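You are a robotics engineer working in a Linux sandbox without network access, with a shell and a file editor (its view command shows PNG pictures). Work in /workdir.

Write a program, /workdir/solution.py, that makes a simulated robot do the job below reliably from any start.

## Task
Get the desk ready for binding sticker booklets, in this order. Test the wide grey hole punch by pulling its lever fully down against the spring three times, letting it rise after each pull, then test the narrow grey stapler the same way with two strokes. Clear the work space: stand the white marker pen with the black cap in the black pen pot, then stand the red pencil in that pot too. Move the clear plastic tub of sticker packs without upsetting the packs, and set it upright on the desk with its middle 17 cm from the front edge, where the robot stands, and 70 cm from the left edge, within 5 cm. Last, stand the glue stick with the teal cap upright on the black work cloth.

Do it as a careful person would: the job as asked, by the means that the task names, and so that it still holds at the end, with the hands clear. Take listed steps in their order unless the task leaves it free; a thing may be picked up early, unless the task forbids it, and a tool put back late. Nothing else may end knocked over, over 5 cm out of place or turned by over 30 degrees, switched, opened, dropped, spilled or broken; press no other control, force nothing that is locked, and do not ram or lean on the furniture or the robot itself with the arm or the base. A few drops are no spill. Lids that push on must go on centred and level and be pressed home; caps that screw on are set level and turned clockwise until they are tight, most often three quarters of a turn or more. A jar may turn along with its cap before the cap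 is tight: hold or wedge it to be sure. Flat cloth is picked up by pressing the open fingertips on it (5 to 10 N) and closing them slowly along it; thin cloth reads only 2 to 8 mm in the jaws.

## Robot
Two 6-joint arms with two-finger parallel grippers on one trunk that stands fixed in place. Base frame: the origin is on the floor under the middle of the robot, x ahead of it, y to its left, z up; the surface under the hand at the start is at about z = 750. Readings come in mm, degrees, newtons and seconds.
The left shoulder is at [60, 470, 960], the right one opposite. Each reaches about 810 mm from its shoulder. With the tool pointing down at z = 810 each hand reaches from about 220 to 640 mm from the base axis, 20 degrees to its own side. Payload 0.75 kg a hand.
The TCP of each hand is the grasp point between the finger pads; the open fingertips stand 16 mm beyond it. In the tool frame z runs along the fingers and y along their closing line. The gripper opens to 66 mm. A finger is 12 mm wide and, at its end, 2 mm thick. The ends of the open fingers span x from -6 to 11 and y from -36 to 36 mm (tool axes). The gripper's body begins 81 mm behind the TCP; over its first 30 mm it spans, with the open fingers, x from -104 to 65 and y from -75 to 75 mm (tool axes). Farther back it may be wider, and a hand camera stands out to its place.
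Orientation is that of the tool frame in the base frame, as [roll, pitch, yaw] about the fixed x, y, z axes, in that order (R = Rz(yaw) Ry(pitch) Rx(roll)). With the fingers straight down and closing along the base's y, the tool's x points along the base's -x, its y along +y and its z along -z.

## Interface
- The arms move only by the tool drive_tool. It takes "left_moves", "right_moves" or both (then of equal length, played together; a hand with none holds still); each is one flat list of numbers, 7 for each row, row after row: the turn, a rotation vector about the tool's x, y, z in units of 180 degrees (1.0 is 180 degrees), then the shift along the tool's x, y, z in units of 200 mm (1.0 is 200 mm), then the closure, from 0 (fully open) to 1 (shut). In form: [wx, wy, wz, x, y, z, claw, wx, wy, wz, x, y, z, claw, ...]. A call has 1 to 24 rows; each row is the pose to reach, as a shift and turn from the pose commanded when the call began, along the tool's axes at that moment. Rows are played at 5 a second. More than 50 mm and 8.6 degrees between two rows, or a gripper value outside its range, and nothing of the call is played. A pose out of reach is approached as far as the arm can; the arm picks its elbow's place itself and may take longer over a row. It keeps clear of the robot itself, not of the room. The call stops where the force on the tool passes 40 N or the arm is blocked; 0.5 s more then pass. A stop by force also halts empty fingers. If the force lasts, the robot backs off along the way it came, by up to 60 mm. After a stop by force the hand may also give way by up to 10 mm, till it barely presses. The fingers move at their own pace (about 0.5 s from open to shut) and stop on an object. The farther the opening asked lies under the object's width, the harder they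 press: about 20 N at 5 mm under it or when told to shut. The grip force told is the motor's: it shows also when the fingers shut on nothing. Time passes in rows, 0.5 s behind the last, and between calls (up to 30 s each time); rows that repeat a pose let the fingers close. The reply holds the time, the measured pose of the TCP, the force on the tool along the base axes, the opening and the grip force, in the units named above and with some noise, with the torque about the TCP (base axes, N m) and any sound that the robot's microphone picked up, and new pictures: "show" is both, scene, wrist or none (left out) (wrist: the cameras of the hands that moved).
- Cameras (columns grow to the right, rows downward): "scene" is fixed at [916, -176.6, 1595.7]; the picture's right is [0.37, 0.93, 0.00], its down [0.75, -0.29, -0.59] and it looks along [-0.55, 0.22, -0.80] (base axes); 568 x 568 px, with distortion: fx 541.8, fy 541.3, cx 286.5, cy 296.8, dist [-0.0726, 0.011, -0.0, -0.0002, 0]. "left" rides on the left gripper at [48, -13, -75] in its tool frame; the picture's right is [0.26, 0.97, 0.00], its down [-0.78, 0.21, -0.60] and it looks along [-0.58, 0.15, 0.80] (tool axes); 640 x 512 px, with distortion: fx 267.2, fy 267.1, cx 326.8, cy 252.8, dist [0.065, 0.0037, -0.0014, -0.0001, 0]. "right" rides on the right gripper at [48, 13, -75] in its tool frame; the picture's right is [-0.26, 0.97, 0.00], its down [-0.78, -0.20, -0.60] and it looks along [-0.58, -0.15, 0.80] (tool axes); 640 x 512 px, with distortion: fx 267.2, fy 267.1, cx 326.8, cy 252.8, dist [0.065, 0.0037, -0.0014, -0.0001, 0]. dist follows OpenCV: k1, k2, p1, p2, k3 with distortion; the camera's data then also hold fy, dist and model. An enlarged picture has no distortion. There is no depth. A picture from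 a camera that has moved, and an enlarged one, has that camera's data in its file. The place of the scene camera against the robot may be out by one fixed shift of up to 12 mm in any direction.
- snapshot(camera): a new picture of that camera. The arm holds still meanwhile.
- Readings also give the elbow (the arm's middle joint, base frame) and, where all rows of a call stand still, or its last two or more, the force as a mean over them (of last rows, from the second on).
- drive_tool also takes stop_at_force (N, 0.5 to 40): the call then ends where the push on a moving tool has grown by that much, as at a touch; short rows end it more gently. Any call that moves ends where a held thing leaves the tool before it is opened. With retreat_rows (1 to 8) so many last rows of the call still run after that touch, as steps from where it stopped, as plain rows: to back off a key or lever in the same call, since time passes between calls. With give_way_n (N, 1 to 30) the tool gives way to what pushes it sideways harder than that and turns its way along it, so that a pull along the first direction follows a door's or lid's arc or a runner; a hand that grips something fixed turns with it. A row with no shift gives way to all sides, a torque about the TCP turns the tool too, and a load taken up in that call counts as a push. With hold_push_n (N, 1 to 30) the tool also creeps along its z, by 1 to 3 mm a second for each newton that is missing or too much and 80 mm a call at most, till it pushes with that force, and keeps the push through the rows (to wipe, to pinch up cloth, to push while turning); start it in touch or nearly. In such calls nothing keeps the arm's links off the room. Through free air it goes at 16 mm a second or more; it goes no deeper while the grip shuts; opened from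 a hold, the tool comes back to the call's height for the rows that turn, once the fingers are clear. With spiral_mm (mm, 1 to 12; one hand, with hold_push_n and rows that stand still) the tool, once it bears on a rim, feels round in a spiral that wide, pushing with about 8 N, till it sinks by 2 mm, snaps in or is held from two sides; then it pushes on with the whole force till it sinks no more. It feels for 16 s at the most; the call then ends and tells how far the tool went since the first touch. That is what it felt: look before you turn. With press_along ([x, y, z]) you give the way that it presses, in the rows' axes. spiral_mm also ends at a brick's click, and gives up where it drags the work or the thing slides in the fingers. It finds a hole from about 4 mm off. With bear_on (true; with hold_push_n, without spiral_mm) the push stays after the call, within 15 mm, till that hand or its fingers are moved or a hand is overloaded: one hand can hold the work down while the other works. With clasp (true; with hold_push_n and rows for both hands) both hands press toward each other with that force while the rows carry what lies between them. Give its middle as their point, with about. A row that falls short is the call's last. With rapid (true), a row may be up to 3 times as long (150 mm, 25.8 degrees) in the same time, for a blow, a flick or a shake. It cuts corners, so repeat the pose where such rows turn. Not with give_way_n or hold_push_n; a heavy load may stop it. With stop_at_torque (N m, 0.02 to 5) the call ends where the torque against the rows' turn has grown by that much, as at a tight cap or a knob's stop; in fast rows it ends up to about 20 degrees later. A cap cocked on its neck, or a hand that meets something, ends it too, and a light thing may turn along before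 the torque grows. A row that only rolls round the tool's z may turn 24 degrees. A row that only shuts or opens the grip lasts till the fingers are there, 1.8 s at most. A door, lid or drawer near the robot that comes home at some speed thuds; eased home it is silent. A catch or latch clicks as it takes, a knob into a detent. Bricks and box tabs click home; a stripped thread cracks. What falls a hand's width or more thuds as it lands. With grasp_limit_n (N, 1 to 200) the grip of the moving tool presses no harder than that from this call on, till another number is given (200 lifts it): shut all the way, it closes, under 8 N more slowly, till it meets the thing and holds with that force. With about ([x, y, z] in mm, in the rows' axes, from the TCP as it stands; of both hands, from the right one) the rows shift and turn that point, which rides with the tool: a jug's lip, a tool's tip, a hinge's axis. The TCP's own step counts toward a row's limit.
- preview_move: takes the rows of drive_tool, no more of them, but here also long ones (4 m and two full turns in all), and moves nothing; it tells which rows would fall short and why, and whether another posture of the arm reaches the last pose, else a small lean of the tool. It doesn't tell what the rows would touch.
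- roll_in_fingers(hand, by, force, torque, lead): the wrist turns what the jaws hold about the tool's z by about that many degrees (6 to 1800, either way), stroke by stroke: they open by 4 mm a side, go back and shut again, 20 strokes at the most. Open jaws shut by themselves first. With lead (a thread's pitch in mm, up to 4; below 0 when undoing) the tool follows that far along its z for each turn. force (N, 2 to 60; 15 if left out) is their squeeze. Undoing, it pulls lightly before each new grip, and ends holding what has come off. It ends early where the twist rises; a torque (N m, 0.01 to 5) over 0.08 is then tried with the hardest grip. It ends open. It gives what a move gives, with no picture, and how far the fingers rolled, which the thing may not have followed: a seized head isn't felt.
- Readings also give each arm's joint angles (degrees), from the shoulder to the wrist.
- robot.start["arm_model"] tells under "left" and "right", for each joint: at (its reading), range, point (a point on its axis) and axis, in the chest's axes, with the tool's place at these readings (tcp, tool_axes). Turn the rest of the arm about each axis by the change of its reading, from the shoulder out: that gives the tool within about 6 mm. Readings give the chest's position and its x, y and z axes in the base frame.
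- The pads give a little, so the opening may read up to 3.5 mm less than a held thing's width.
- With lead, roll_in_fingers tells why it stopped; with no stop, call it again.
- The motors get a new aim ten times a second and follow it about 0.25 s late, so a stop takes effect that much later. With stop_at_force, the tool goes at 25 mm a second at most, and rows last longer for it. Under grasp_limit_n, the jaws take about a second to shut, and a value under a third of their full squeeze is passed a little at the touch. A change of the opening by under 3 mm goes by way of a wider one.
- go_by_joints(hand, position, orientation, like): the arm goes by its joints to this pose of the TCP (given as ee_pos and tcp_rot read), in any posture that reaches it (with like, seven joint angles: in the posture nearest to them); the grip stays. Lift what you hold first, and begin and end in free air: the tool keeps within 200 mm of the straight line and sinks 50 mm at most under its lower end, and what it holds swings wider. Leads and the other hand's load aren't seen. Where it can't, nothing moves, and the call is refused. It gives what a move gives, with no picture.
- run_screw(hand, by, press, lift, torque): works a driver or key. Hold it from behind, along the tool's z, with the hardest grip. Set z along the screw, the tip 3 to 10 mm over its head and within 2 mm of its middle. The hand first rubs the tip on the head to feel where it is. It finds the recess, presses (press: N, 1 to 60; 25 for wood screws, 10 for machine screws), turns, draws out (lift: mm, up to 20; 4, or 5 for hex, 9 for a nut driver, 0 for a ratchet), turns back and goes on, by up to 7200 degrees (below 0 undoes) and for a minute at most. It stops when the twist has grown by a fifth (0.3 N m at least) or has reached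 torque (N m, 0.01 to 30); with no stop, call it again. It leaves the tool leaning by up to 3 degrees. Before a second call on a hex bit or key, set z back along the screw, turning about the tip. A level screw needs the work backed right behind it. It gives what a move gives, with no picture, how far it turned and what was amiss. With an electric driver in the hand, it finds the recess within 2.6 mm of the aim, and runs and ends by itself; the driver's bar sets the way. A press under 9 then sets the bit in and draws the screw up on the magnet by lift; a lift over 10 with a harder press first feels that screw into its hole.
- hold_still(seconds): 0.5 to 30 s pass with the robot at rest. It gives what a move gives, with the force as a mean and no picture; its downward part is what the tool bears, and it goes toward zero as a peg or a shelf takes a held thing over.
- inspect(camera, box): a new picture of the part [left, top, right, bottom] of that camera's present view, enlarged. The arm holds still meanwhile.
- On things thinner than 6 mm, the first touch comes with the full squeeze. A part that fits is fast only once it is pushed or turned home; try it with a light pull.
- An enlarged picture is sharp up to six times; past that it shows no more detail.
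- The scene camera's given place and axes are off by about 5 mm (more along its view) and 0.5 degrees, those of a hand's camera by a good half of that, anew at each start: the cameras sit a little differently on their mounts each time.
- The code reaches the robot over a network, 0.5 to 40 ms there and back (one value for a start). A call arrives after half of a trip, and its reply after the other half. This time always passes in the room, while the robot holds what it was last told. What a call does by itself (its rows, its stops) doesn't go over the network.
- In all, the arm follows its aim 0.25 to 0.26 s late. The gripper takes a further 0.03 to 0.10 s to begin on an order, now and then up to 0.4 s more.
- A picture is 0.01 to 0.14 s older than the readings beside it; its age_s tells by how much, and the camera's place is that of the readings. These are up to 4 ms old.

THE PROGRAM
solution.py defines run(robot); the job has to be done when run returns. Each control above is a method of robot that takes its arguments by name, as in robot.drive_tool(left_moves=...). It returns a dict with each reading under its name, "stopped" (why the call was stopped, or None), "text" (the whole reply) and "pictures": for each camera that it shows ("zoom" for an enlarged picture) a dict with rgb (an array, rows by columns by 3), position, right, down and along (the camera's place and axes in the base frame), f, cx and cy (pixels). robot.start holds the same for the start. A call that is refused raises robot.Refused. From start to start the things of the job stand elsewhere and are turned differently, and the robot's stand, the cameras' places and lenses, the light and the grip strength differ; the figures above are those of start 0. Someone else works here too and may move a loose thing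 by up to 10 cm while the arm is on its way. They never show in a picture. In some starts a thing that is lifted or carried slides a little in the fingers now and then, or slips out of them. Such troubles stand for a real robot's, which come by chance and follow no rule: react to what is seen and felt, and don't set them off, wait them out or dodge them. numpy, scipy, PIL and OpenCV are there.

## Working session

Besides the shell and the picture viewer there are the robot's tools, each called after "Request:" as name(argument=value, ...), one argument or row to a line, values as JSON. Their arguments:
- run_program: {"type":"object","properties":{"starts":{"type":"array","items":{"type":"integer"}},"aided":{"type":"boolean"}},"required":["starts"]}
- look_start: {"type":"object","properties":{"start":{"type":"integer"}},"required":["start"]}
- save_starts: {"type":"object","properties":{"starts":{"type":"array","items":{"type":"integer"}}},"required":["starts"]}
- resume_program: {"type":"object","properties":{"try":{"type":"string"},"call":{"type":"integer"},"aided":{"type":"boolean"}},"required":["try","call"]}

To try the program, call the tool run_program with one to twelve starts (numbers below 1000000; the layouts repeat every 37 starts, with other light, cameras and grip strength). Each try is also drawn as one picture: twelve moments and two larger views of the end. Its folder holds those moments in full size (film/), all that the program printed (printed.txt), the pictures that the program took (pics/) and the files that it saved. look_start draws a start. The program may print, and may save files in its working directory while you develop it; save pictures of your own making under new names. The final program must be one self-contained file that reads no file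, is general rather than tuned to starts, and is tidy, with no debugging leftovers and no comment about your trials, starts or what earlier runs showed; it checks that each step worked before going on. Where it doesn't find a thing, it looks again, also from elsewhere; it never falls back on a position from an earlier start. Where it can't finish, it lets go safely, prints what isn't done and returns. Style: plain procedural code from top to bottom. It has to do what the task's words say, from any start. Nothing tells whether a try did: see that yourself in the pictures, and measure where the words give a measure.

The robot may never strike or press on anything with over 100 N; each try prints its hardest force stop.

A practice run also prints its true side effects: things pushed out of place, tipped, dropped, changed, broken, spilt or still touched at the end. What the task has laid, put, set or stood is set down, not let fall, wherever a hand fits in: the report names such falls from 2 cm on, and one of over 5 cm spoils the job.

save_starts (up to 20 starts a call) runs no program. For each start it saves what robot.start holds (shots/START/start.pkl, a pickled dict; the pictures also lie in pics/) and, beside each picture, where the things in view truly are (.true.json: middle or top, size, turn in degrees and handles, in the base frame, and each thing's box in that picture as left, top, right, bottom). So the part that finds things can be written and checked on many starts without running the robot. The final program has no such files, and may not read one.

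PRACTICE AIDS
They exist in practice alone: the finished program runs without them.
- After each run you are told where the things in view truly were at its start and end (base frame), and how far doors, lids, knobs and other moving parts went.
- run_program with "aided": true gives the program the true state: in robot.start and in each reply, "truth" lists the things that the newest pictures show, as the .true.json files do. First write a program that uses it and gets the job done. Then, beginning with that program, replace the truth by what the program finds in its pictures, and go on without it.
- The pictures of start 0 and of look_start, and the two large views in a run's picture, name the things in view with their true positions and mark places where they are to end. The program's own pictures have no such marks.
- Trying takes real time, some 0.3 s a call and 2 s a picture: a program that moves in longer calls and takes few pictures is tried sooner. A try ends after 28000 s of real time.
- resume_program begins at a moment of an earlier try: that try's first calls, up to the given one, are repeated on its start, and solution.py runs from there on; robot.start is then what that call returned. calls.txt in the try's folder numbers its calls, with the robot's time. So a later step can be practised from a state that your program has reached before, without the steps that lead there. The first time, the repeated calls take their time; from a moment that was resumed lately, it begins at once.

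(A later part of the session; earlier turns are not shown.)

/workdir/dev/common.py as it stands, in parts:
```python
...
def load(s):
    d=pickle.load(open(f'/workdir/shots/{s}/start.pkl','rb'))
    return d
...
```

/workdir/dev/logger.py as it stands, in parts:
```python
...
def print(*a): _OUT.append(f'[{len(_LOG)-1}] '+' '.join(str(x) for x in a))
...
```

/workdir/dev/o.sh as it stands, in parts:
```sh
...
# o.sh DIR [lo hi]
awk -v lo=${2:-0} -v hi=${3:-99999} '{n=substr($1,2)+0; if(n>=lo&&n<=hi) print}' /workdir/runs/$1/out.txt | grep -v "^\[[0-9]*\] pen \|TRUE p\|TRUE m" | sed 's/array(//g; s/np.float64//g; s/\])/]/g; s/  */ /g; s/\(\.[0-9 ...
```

Request:
run_program(
  starts=[1030,1032,33,1018,1035,1036],
  aided=true,
)

```text
start 1030: the program ran to its end; ended at 562 s after 291 calls; force stops 0; side effects: none; picture: runs/054_start1030/film.png
truly, at the start (base frame, mm): hole punch lever middle [330.0, -110.0, 808.0], turned to -0.0 degrees (shut 0.0, open 16.0); stapler arm middle [360.0, 69.0, 791.0], turned to -0.0 degrees (shut 0.0, open 9.0); marker pen middle [422.0, 254.0, 759.0], turned -84.0 degrees; pen pot top [614.0, 359.0, 754.0], turned 38.0 degrees; pencil middle [308.0, 229.0, 754.0], turned -101.0 degrees; sticker tub middle [639.0, 77.0, 783.0], turned -135.0 degrees; desk front strip top [275.0, 50.0, 750.0], turned -90.0 degrees; glue stick middle [369.0, -204.0, 798.0], turned -143.0 degrees; work cloth middle [567.0, -239.0, 751.0]; hole punch middle [340.0, -110.0, 769.0], turned -90.0 degrees; stapler middle [360.0, 70.0, 766.0], turned -90.0 degrees; pen middle [588.0, 370.0, 825.0], turned -26.0 degrees; pencil middle [619.0, 327.0, 839.0], turned 100.0 degrees; marker pen middle [600.0, 351.0,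 821.0], turned 144.0 degrees; pencil middle [609.0, 391.0, 839.0], turned -81.0 degrees; pebble sticker pack middle [628.0, 52.0, 781.0], turned -135.0 degrees
truly, at the end (base frame, mm): hole punch lever middle [332.0, -110.0, 808.0], turned to -0.0 degrees (shut 0.0, open 16.0); stapler arm middle [360.0, 68.0, 791.0], turned to -0.0 degrees (shut 0.0, open 9.0); marker pen middle [619.0, 359.0, 821.0], turned -1.0 degrees; pen pot top [614.0, 359.0, 754.0], turned 38.0 degrees; pencil middle [604.0, 329.0, 840.0], turned 79.0 degrees; sticker tub middle [317.0, 255.0, 783.0], turned -150.0 degrees; desk front strip top [275.0, 50.0, 750.0], turned -90.0 degrees; glue stick middle [510.0, -268.0, 800.0], turned -147.0 degrees; work cloth middle [567.0, -239.0, 751.0]; moon sticker pack middle [326.0, 306.0, 774.0], turned -150.0 degrees; pond sticker pack middle [300.0, 304.0, 771.0], turned -150.0 degrees; lilac sticker pack middle [299.0, 303.0, 770.0], turned -150.0 degrees; night sticker pack middle [299.0, 300.0, 770.0], turned -150.0 degrees; tulip sticker pack middle [300.0, 293.0, 774.0], turned -150.0 degrees; letter sheet middle [530.0, -815.0, 750.0]; rosebud sticker pack middle [298.0, 288.0, 775.0], turned -150.0 degrees
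truly, parts that move: hole punch lever turns from 0 (shut) to 16 (open) degrees: -0 at the start, -0 to 16 on the way, -0 at the end; stapler arm turns from 0 (shut) to 9 (open) degrees: -0 at the start, -0 to 9 on the way, -0 at the end; pen case lid turns from 0 (shut) to 115 (open) degrees: -0 at the start, -0 to -0 on the way, -0 at the end; resin lamp switch slides from 0 (shut) to 12 (open) mm: 0 at the start, 0 to 0 on the way, 0 at the end

start 1032: the program ran to its end; ended at 584 s after 305 calls; force stops 0; side effects: none; picture: runs/054_start1032/film.png
truly, at the start (base frame, mm): hole punch lever middle [330.0, -110.0, 808.0], turned to -0.0 degrees (shut 0.0, open 16.0); stapler arm middle [360.0, 69.0, 791.0], turned to -0.0 degrees (shut 0.0, open 9.0); marker pen middle [426.0, 80.0, 759.0], turned -110.0 degrees; pen pot top [543.0, 387.0, 754.0], turned 78.0 degrees; pencil middle [365.0, 270.0, 754.0], turned -170.0 degrees; sticker tub middle [639.0, 77.0, 783.0], turned -135.0 degrees; desk front strip top [275.0, 50.0, 750.0], turned -90.0 degrees; glue stick middle [336.0, -208.0, 798.0], turned 138.0 degrees; work cloth middle [567.0, -239.0, 751.0]; hole punch middle [340.0, -110.0, 769.0], turned -90.0 degrees; pen middle [516.0, 379.0, 825.0], turned 14.0 degrees; pencil middle [519.0, 408.0, 839.0], turned -41.0 degrees; pencil middle [567.0, 366.0, 839.0], turned 140.0 degrees; marker pen middle [537.0, 371.0, 821.0], turned -176.0 degrees; stapler middle [360.0, 70.0, 766.0], turned -90.0 degrees; pen middle [550.0, 414.0, 825.0], turned -100.0 degrees
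truly, at the end (base frame, mm): hole punch lever middle [332.0, -109.0, 808.0], turned to -0.0 degrees (shut 0.0, open 16.0); stapler arm middle [360.0, 68.0, 791.0], turned to -0.0 degrees (shut 0.0, open 9.0); marker pen middle [543.0, 394.0, 821.0], turned 47.0 degrees; pen pot top [543.0, 387.0, 754.0], turned 78.0 degrees; pencil middle [511.0, 394.0, 840.0], turned -8.0 degrees; sticker tub middle [316.0, 247.0, 783.0], turned -144.0 degrees; desk front strip top [275.0, 50.0, 750.0], turned -90.0 degrees; glue stick middle [516.0, -284.0, 800.0], turned 141.0 degrees; work cloth middle [567.0, -239.0, 751.0]; pencil middle [519.0, 408.0, 839.0], turned -41.0 degrees; pen middle [516.0, 379.0, 825.0], turned 14.0 degrees; pen middle [550.0, 414.0, 825.0], turned -100.0 degrees; marker pen middle [537.0, 371.0, 821.0], turned -175.0 degrees; moon sticker pack middle [322.0, 298.0, 774.0], turned -144.0 degrees; pen middle [570.0, 397.0, 825.0], turned -162.0 degrees; pond sticker pack middle [295.0, 295.0, 770.0], turned -144.0 degrees
truly, parts that move: hole punch lever turns from 0 (shut) to 16 (open) degrees: -0 at the start, -0 to 16 on the way, -0 at the end; stapler arm turns from 0 (shut) to 9 (open) degrees: -0 at the start, -0 to 9 on the way, -0 at the end; pen case lid turns from 0 (shut) to 115 (open) degrees: -0 at the start, -0 to -0 on the way, -0 at the end

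start 33: the program ran to its end; ended at 549 s after 287 calls; force stops 1, the hardest at 46 N; side effects: none; picture: runs/054_start33/film.png
truly, at the start (base frame, mm): hole punch lever middle [330.0, -110.0, 808.0], turned to -0.0 degrees (shut 0.0, open 16.0); stapler arm middle [360.0, 69.0, 791.0], turned to -0.0 degrees (shut 0.0, open 9.0); marker pen middle [426.0, 80.0, 759.0], turned -110.0 degrees; pencil middle [365.0, 270.0, 754.0], turned -170.0 degrees; sticker tub middle [639.0, 77.0, 783.0], turned -135.0 degrees; desk front strip top [275.0, 50.0, 750.0], turned -90.0 degrees; glue stick middle [336.0, -208.0, 798.0], turned 138.0 degrees; work cloth middle [567.0, -239.0, 751.0]; hole punch middle [340.0, -110.0, 769.0], turned -90.0 degrees; stapler middle [360.0, 70.0, 766.0], turned -90.0 degrees; pen middle [516.0, 379.0, 825.0], turned 14.0 degrees; pencil middle [519.0, 408.0, 839.0], turned -41.0 degrees; pencil middle [567.0, 366.0, 839.0], turned 140.0 degrees; marker pen middle [537.0, 371.0, 821.0], turned -176.0 degrees; pen middle [550.0, 414.0, 825.0], turned -100.0 degrees; pen middle [570.0, 397.0, 825.0], turned -162.0 degrees
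truly, at the end (base frame, mm): hole punch lever middle [333.0, -110.0, 808.0], turned to -0.0 degrees (shut 0.0, open 16.0); stapler arm middle [360.0, 68.0, 791.0], turned to -0.0 degrees (shut 0.0, open 9.0); marker pen middle [545.0, 392.0, 821.0], turned 40.0 degrees; pencil middle [556.0, 357.0, 840.0], turned 109.0 degrees; sticker tub middle [332.0, 242.0, 783.0], turned -141.0 degrees; desk front strip top [275.0, 50.0, 750.0], turned -90.0 degrees; glue stick middle [512.0, -272.0, 800.0], turned 144.0 degrees; work cloth middle [567.0, -239.0, 751.0]; pencil middle [519.0, 408.0, 839.0], turned -41.0 degrees; pen middle [516.0, 379.0, 825.0], turned 14.0 degrees; pen middle [550.0, 414.0, 825.0], turned -100.0 degrees; marker pen middle [537.0, 371.0, 821.0], turned -176.0 degrees; pen middle [570.0, 397.0, 824.0], turned -162.0 degrees; moon sticker pack middle [330.0, 294.0, 773.0], turned -141.0 degrees; letter sheet middle [530.0, -815.0, 750.0]; pond sticker pack middle [306.0, 287.0, 773.0], turned -141.0 degrees
truly, parts that move: hole punch lever turns from 0 (shut) to 16 (open) degrees: -0 at the start, -0 to 16 on the way, -0 at the end; stapler arm turns from 0 (shut) to 9 (open) degrees: -0 at the start, -0 to 9 on the way, -0 at the end; pen case lid turns from 0 (shut) to 115 (open) degrees: -0 at the start, -0 to -0 on the way, -0 at the end

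start 1018: the program ran to its end; ended at 557 s after 287 calls; force stops 0; side effects: none; picture: runs/054_start1018/film.png
truly, at the start (base frame, mm): hole punch lever middle [330.0, -110.0, 808.0], turned to -0.0 degrees (shut 0.0, open 16.0); stapler arm middle [360.0, 69.0, 791.0], turned to -0.0 degrees (shut 0.0, open 9.0); marker pen middle [474.0, 205.0, 759.0], turned 82.0 degrees; pencil middle [282.0, 364.0, 754.0], turned -77.0 degrees; sticker tub middle [639.0, 77.0, 783.0], turned -135.0 degrees; desk front strip top [275.0, 50.0, 750.0], turned -90.0 degrees; glue stick middle [331.0, -231.0, 798.0], turned 33.0 degrees; work cloth middle [567.0, -239.0, 751.0]; hole punch middle [340.0, -110.0, 769.0], turned -90.0 degrees; pencil middle [599.0, 370.0, 839.0], turned -33.0 degrees; pen middle [600.0, 340.0, 825.0], turned 22.0 degrees; stapler middle [360.0, 70.0, 766.0], turned -90.0 degrees; marker pen middle [623.0, 336.0, 821.0], turned -167.0 degrees; pen middle [629.0, 380.0, 825.0], turned -92.0 degrees; pencil middle [653.0, 335.0, 839.0], turned 148.0 degrees; pen middle [651.0, 366.0, 825.0], turned -154.0 degrees
truly, at the end (base frame, mm): hole punch lever middle [332.0, -110.0, 808.0], turned to -0.0 degrees (shut 0.0, open 16.0); stapler arm middle [360.0, 68.0, 791.0], turned to -0.0 degrees (shut 0.0, open 9.0); marker pen middle [627.0, 354.0, 822.0], turned -54.0 degrees; pen pot top [626.0, 352.0, 754.0], turned 86.0 degrees; pencil middle [641.0, 366.0, 827.0], turned -94.0 degrees; sticker tub middle [326.0, 254.0, 783.0], turned -161.0 degrees; desk front strip top [275.0, 50.0, 750.0], turned -90.0 degrees; glue stick middle [497.0, -245.0, 800.0], turned 36.0 degrees; work cloth middle [567.0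, -239.0, 751.0]; pond sticker pack middle [319.0, 306.0, 770.0], turned -161.0 degrees; index card middle [490.0, 840.0, 751.0], turned -87.0 degrees; lilac sticker pack middle [318.0, 305.0, 769.0], turned -161.0 degrees; night sticker pack middle [318.0, 301.0, 770.0], turned -161.0 degrees; moon sticker pack middle [346.0, 301.0, 774.0], turned -161.0 degrees; tulip sticker pack middle [317.0, 294.0, 775.0], turned -161.0 degrees; letter sheet middle [530.0, -815.0, 750.0]
truly, parts that move: hole punch lever turns from 0 (shut) to 16 (open) degrees: -0 at the start, -0 to 16 on the way, -0 at the end; stapler arm turns from 0 (shut) to 9 (open) degrees: -0 at the start, -0 to 9 on the way, -0 at the end; pen case lid turns from 0 (shut) to 115 (open) degrees: -0 at the start, -0 to -0 on the way, -0 at the end

start 1035: the program ran to its end; ended at 579 s after 282 calls; force stops 0; side effects: none; picture: runs/054_start1035/film.png
truly, at the start (base frame, mm): hole punch lever middle [330.0, -110.0, 808.0], turned to -0.0 degrees (shut 0.0, open 16.0); stapler arm middle [360.0, 69.0, 791.0], turned to -0.0 degrees (shut 0.0, open 9.0); marker pen middle [376.0, 206.0, 759.0], turned -3.0 degrees; pen pot top [614.0, 283.0, 754.0], turned 138.0 degrees; pencil middle [400.0, 333.0, 754.0], turned 38.0 degrees; sticker tub middle [639.0, 77.0, 783.0], turned -135.0 degrees; desk front strip top [275.0, 50.0, 750.0], turned -90.0 degrees; glue stick middle [336.0, -205.0, 798.0], turned 169.0 degrees; work cloth middle [567.0, -239.0, 751.0]; hole punch middle [340.0, -110.0, 769.0], turned -90.0 degrees; pencil middle [584.0, 273.0, 839.0], turned 19.0 degrees; stapler middle [360.0, 70.0, 766.0], turned -90.0 degrees; pen middle [594.0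, 303.0, 825.0], turned -40.0 degrees; pen middle [607.0, 256.0, 825.0], turned 74.0 degrees; pen middle [619.0, 311.0, 825.0], turned -102.0 degrees; marker pen middle [625.0, 270.0, 821.0], turned -116.0 degrees
truly, at the end (base frame, mm): hole punch lever middle [333.0, -110.0, 808.0], turned to -0.0 degrees (shut 0.0, open 16.0); stapler arm middle [360.0, 68.0, 791.0], turned to -0.0 degrees (shut 0.0, open 9.0); marker pen middle [605.0, 284.0, 821.0], turned 14.0 degrees; pen pot top [614.0, 283.0, 754.0], turned 138.0 degrees; pencil middle [636.0, 307.0, 840.0], turned -138.0 degrees; sticker tub middle [312.0, 251.0, 783.0], turned -168.0 degrees; desk front strip top [275.0, 50.0, 750.0], turned -90.0 degrees; glue stick middle [498.0, -249.0, 800.0], turned 172.0 degrees; work cloth middle [567.0, -239.0, 751.0]; index card middle [490.0, 840.0, 751.0], turned -87.0 degrees; pond sticker pack middle [311.0, 303.0, 770.0], turned -168.0 degrees; lilac sticker pack middle [309.0, 302.0, 769.0], turned -168.0 degrees; night sticker pack middle [309.0, 299.0, 770.0], turned -168.0 degrees; tulip sticker pack middle [308.0, 292.0, 775.0], turned -168.0 degrees; moon sticker pack middle [337.0, 296.0, 774.0], turned -168.0 degrees; rosebud sticker pack middle [304.0, 288.0, 776.0], turned -168.0 degrees
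truly, parts that move: hole punch lever turns from 0 (shut) to 16 (open) degrees: -0 at the start, -0 to 16 on the way, -0 at the end; stapler arm turns from 0 (shut) to 9 (open) degrees: -0 at the start, -0 to 9 on the way, -0 at the end; pen case lid turns from 0 (shut) to 115 (open) degrees: -0 at the start, -0 to -0 on the way, -0 at the end

start 1036: the program ran to its end; ended at 584 s after 301 calls; force stops 0; side effects: none; picture: runs/054_start1036/film.png
truly, at the start (base frame, mm): hole punch lever middle [330.0, -60.0, 808.0], turned to -0.0 degrees (shut 0.0, open 16.0); stapler arm middle [360.0, 119.0, 791.0], turned to -0.0 degrees (shut 0.0, open 9.0); marker pen middle [421.0, 214.0, 759.0], turned -102.0 degrees; pen pot top [524.0, 351.0, 754.0], turned -131.0 degrees; pencil middle [325.0, 366.0, 754.0], turned -59.0 degrees; sticker tub middle [639.0, 127.0, 783.0], turned -135.0 degrees; desk front strip top [275.0, 100.0, 750.0], turned -90.0 degrees; glue stick middle [332.0, -181.0, 798.0], turned 101.0 degrees; work cloth middle [567.0, -189.0, 751.0]; pencil middle [513.0, 381.0, 839.0], turned -69.0 degrees; pen middle [496.0, 355.0, 825.0], turned -11.0 degrees; pencil middle [534.0, 321.0, 839.0], turned 110.0 degrees; pen middle [505.0, 331.0, 825.0], turned 51.0 degrees; pen middle [551.0, 345.0, 825.0], turned 165.0 degrees; marker pen middle [537.0, 362.0, 821.0], turned -25.0 degrees; pen pot middle [524.0, 351.0, 799.0], turned -131.0 degrees
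truly, at the end (base frame, mm): hole punch lever middle [332.0, -60.0, 808.0], turned to -0.0 degrees (shut 0.0, open 16.0); stapler arm middle [360.0, 118.0, 791.0], turned to -0.0 degrees (shut 0.0, open 9.0); marker pen middle [517.0, 349.0, 821.0], turned 36.0 degrees; pencil middle [520.0, 319.0, 840.0], turned 86.0 degrees; sticker tub middle [329.0, 303.0, 783.0], turned -149.0 degrees; desk front strip top [275.0, 100.0, 750.0], turned -90.0 degrees; glue stick middle [507.0, -236.0, 800.0], turned 97.0 degrees; work cloth middle [567.0, -189.0, 751.0]; moon sticker pack middle [340.0, 352.0, 774.0], turned -149.0 degrees; pond sticker pack middle [312.0, 352.0, 769.0], turned -149.0 degrees; pencil middle [513.0, 381.0, 839.0], turned -69.0 degrees; lilac sticker pack middle [311.0, 351.0, 768.0], turned -149.0 degrees; night sticker pack middle [313.0, 347.0, 770.0], turned -149.0 degrees; tulip sticker pack middle [313.0, 340.0, 775.0], turned -149.0 degrees; rosebud sticker pack middle [311.0, 335.0, 776.0], turned -149.0 degrees; sprig sticker pack middle [317.0, 334.0, 775.0], turned -149.0 degrees
truly, parts that move: hole punch lever turns from 0 (shut) to 16 (open) degrees: -0 at the start, -0 to 16 on the way, -0 at the end; stapler arm turns from 0 (shut) to 9 (open) degrees: -0 at the start, -0 to 9 on the way, -0 at the end; pen case lid turns from 0 (shut) to 115 (open) degrees: -0 at the start, -0 to -0 on the way, -0 at the end
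```

```bash
cd /workdir/dev; grep  "Trouble\|not show\|CRASH\|Not done" ../runs/054_*/out.txt; cat > t88.py <<'E'
import pickle,numpy as np,sys,glob
for d in sorted(sum([glob.glob('/workdir/runs/'+a) for a in sys.argv[1:]],[])):
    L=pickle.load(open(d+'/log.pkl','rb')); print('==',d[14:])
    for e in L:
        if e.get('stopped') and 'left the tool' not in e['stopped']: print(e['n'],e['stack'],e['stopped'],e['left_ft_force'],e['right_ft_force'],e['left_joint angles'],e['right_joint angles'])
    ns=[e['n'] for e in L if 'slacken' in e['stack'] and 'insert' in e['stack']]
    for n in range(ns[-1]-1,ns[-1]+3):
        e=L[n]; print(' ',n,e['left_ee_pos'],e['left_gripper_width'],e['left_grasp_force'],[(t['centre'],t['yaw'],t['tilt'],t['foot_top_z']) for t in e.get('truth',[]) if t['name']=='pencil'][:1])
E
python3 t88.py '054_*'; grep "entry" ../runs/054_*/out.txt | sed 's/np.float64//; s/array//' | cut -c9-100
```

```text
== 054_start1018
  199 [627.7, 313.4, 913.0] 6.5 32.8 [([642.0, 325.0, 847.0], 141.0, 89, [761.0, 933.0])]
  200 [628.3, 312.2, 913.1] 7.6 3.9 [([643.0, 324.0, 847.0], 143.0, 89, [761.0, 933.0])]
  201 [628.1, 312.3, 912.5] 24.5 0.1 [([641.0, 366.0, 827.0], -94.0, 84, [752.0, 901.0])]
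  202 [589.4, 298.5, 952.4] 24.5 0.1 [([641.0, 366.0, 827.0], -94.0, 84, [752.0, 901.0])]
== 054_start1030
  199 [594.3, 332.7, 902.7] 5.6 33.4 [([604.0, 328.0, 841.0], 75.0, 88, [755.0, 927.0])]
  200 [593.8, 332.2, 900.7] 6.7 2.8 [([604.0, 329.0, 840.0], 79.0, 88, [754.0, 926.0])]
  201 [594.1, 331.7, 901.1] 24.4 0.2 [([604.0, 329.0, 840.0], 79.0, 87, [754.0, 926.0])]
  202 [564.7, 349.1, 952.2] 24.4 0.0 [([604.0, 329.0, 840.0], 79.0, 87, [754.0, 926.0])]
== 054_start1032
  215 [484.8, 401.2, 896.9] 6.7 32.6 [([511.0, 395.0, 849.0], -10.0, 91, [763.0, 935.0])]
  216 [485.0, 401.2, 895.8] 7.5 3.9 [([511.0, 394.0, 848.0], -9.0, 91, [762.0, 934.0])]
  217 [484.7, 401.3, 895.4] 24.6 0.1 [([511.0, 394.0, 840.0], -8.0, 91, [754.0, 926.0])]
  218 [456.5, 370.0, 937.3] 24.6 0.0 [([511.0, 394.0, 840.0], -8.0, 91, [754.0, 926.0])]
== 054_start1035
  188 [623.4, 302.4, 919.4] 6.8 27.1 [([637.0, 306.0, 847.0], -136.0, 89, [761.0, 933.0])]
  189 [623.5, 303.7, 918.1] 7.4 3.1 [([636.0, 307.0, 845.0], -138.0, 88, [759.0, 932.0])]
  190 [623.1, 303.2, 917.5] 24.3 0.0 [([636.0, 307.0, 840.0], -138.0, 88, [754.0, 926.0])]
  191 [592.8, 310.0, 970.4] 24.3 0.0 [([636.0, 307.0, 840.0], -138.0, 88, [754.0, 926.0])]
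== 054_start1036
  204 [505.6, 318.1, 913.4] 6.5 28.9 [([520.0, 320.0, 849.0], 91.0, 89, [763.0, 935.0])]
  205 [505.7, 318.3, 912.7] 7.3 3.8 [([520.0, 320.0, 848.0], 87.0, 89, [762.0, 934.0])]
  206 [504.4, 317.6, 911.0] 24.5 0.0 [([520.0, 319.0, 840.0], 86.0, 88, [754.0, 926.0])]
  207 [469.4, 343.1, 950.3] 24.5 0.0 [([520.0, 319.0, 840.0], 86.0, 88, [754.0, 926.0])]
== 054_start33
247 ['attempt', 'move_tub', 'carry_tub', 'set_down', 'move', 'follow', 'play'] stopped in row 8 (left hand): the force on the tool passed its limit at 46 N (the readings are from after the stop); the commanded pose is now the measured one [1.5, -1.6, 8.1] [1.1, -0.8, 1.1] [33.3, 3.6, 0.0, 143.5, 12.3, 21.3, 67.7] [-35.8, -18.3, 0.0, 111.5, -1.1, 87.5, -0.7]
  199 [532.2, 372.6, 897.9] 5.5 33.2 [([554.0, 358.0, 850.0], 117.0, 89, [763.0, 936.0])]
  200 [532.8, 372.3, 898.4] 6.1 3.2 [([555.0, 358.0, 850.0], 111.0, 89, [764.0, 936.0])]
  201 [533.4, 372.1, 898.8] 24.2 0.1 [([556.0, 357.0, 840.0], 109.0, 89, [754.0, 926.0])]
  202 [494.3, 356.4, 941.2] 24.2 0.0 [([556.0, 357.0, 840.0], 109.0, 89, [754.0, 926.0])]
054_start1018/out.txt:[113] entry ((16.95505285731789), ([-6.,  6.,  0.]), 19.0, -30) 960
054_start1018/out.txt:[121] entry ((19.378390097432238), ([3. , 4.5, 0. ]), 19.0, -30) 960
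054_start1018/out.txt:[171] entry ((39.77434405358807), ([ 13.5, -24. ,   0. ]), 8.0, 18) 12
054_start1030/out.txt:[111] entry ((20.35235015491869), ([6. , 1.5, 0. ]), 19.0, 6) 1080
054_start1030/out.txt:[118] entry ((19.042952624454177), ([6. , 1.5, 0. ]), 19.0, 6) 1140
054_start1030/out.txt:[169] entry ((38.55427014828207), ([ -9. , -25.5,   0. ]), 8.0, 12) 12
054_start1030/out.txt:[176] entry ((38.72777036372091), ([ -9. , -25.5,   0. ]), 8.0, -36) 1
054_start1032/out.txt:[135] entry ((23.36832768047335), ([3. , 4.5, 0. ]), 19.0, 54) 1920
054_start1032/out.txt:[142] entry ((25.580554960728293), ([3. , 4.5, 0. ]), 19.0, 54) 1920
054_start1032/out.txt:[195] entry ((39.90014087926794), ([-27.,   6.,   0.]), 8.0, 48) 1800
054_start1035/out.txt:[108] entry ((15.300287427971512), ([-9., -3.,  0.]), 19.0, 18) 1260
054_start1035/out.txt:[165] entry ((35.9248186766031), ([19.5, 19.5,  0. ]), 8.0, -6) 960
054_start1036/out.txt:[131] entry ((19.722666015541098), ([-6. , -1.5,  0. ]), 25.0, 42) 180
054_start1036/out.txt:[184] entry ((39.901239932454146), ([ -4.5, -27. ,   0. ]), 8.0, -36) 
054_start33/out.txt:[115] entry ((22.96124583165635), ([4.5, 4.5, 0. ]), 19.0, 48) 1920
054_start33/out.txt:[122] entry ((18.36176662430683), ([4.5, 4.5, 0. ]), 25.0, 48) 1920
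054_start33/out.txt:[177] entry ((39.645030383892916), ([ 10.5, -25.5,   0. ]), 8.0, 18) 180
```

```bash
cd /workdir; ls dev dev/parts; wc -l dev/parts/*; wc -l dev/final_sol.py
```

```text
dev:
an1.py
an2.py
an3.py
an4.py
ba_004_start0.pkl
ba_004_start4.pkl
build.py
cal_1.npy
cal_11.npy
cal_18.npy
cal_2.npy
cal_28.npy
cal_31.npy
cal_32.npy
cal_33.npy
cal_5.npy
cal_6.npy
calls.py
carve.pkl
carve.py
cases_marker.pkl
cases_pencil.pkl
cm.bak
col.py
common.py
cp.bak
ds.py
e1.py
e2.py
e3.py
e4.py
e5.py
ed.py
ends.py
exp.py
explore_lib.py
fast.py
final.py
final_sol.py
final_v1.py
final_v2.py
final_v3.py
geo.py
h1.txt
h2.txt
held_0.pkl
held_018.pkl
held_019.pkl
held_1.pkl
lint.py
logger.py
mkfast.py
mkres.py
o.sh
o1
o2
ov.py
par.sh
parts
parts_019
parts_v2
parts_v3
peek.py
pics.py
potonly.py
potset.py
r0.pkl
r1.pkl
reg0.py
reg_004_start0.pkl
reg_004_start4.pkl
replay.py
res.py
rp.py
sets.py
sh.py
sol.py
sol018.py
sol_old.py
t1.py
t10.py
t11.py
t12.py
t13.py
t14.py
t15.py
t16.py
t17.py
t18.py
t19.py
t2.py
t20.py
t21.py
t22.py
t23.py
t24.py
t25.py
t26.py
t27.py
t28.py
t29.py
t3.py
t30.py
t31.py
t32.py
t33.py
t34.py
t35.py
t36.py
t37.py
t38.py
t39.py
t4.py
t40.py
t41.py
t42.py
t43.py
t44.py
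t45.py
t46.py
t47.py
t48.py
t49.py
t5.py
t50.py
t51.py
t52.py
t53.py
t54.py
t55.py
t56.py
t57.py
t58.py
t59.py
t6.py
t60.py
t61.py
t7.py
t70.py
t71.py
t72.py
t73.py
t74.py
t75.py
t76.py
t77.py
t78.py
t79.py
t8.py
t80.py
t81.py
t82.py
t83.py
t84.py
t85.py
t86.py
t87.py
t88.py
t9.py
var.py
vox.pkl
x1.py
x2.py
x3.py
x4.py
x5.py
x6.py
x7.py
x8.py
x9.py

dev/parts:
10_geometry.py
20_clearance.py
30_motion.py
40_pictures.py
50_finding.py
55_survey.py
60_levers.py
65_holding.py
70_rods.py
80_tub.py
85_glue.py
90_run.py
   141 dev/parts/10_geometry.py
    77 dev/parts/20_clearance.py
   207 dev/parts/30_motion.py
   219 dev/parts/40_pictures.py
   219 dev/parts/50_finding.py
   159 dev/parts/55_survey.py
    61 dev/parts/60_levers.py
   115 dev/parts/65_holding.py
   525 dev/parts/70_rods.py
   196 dev/parts/80_tub.py
   115 dev/parts/85_glue.py
    37 dev/parts/90_run.py
  2071 total
2042 dev/final_sol.py
```

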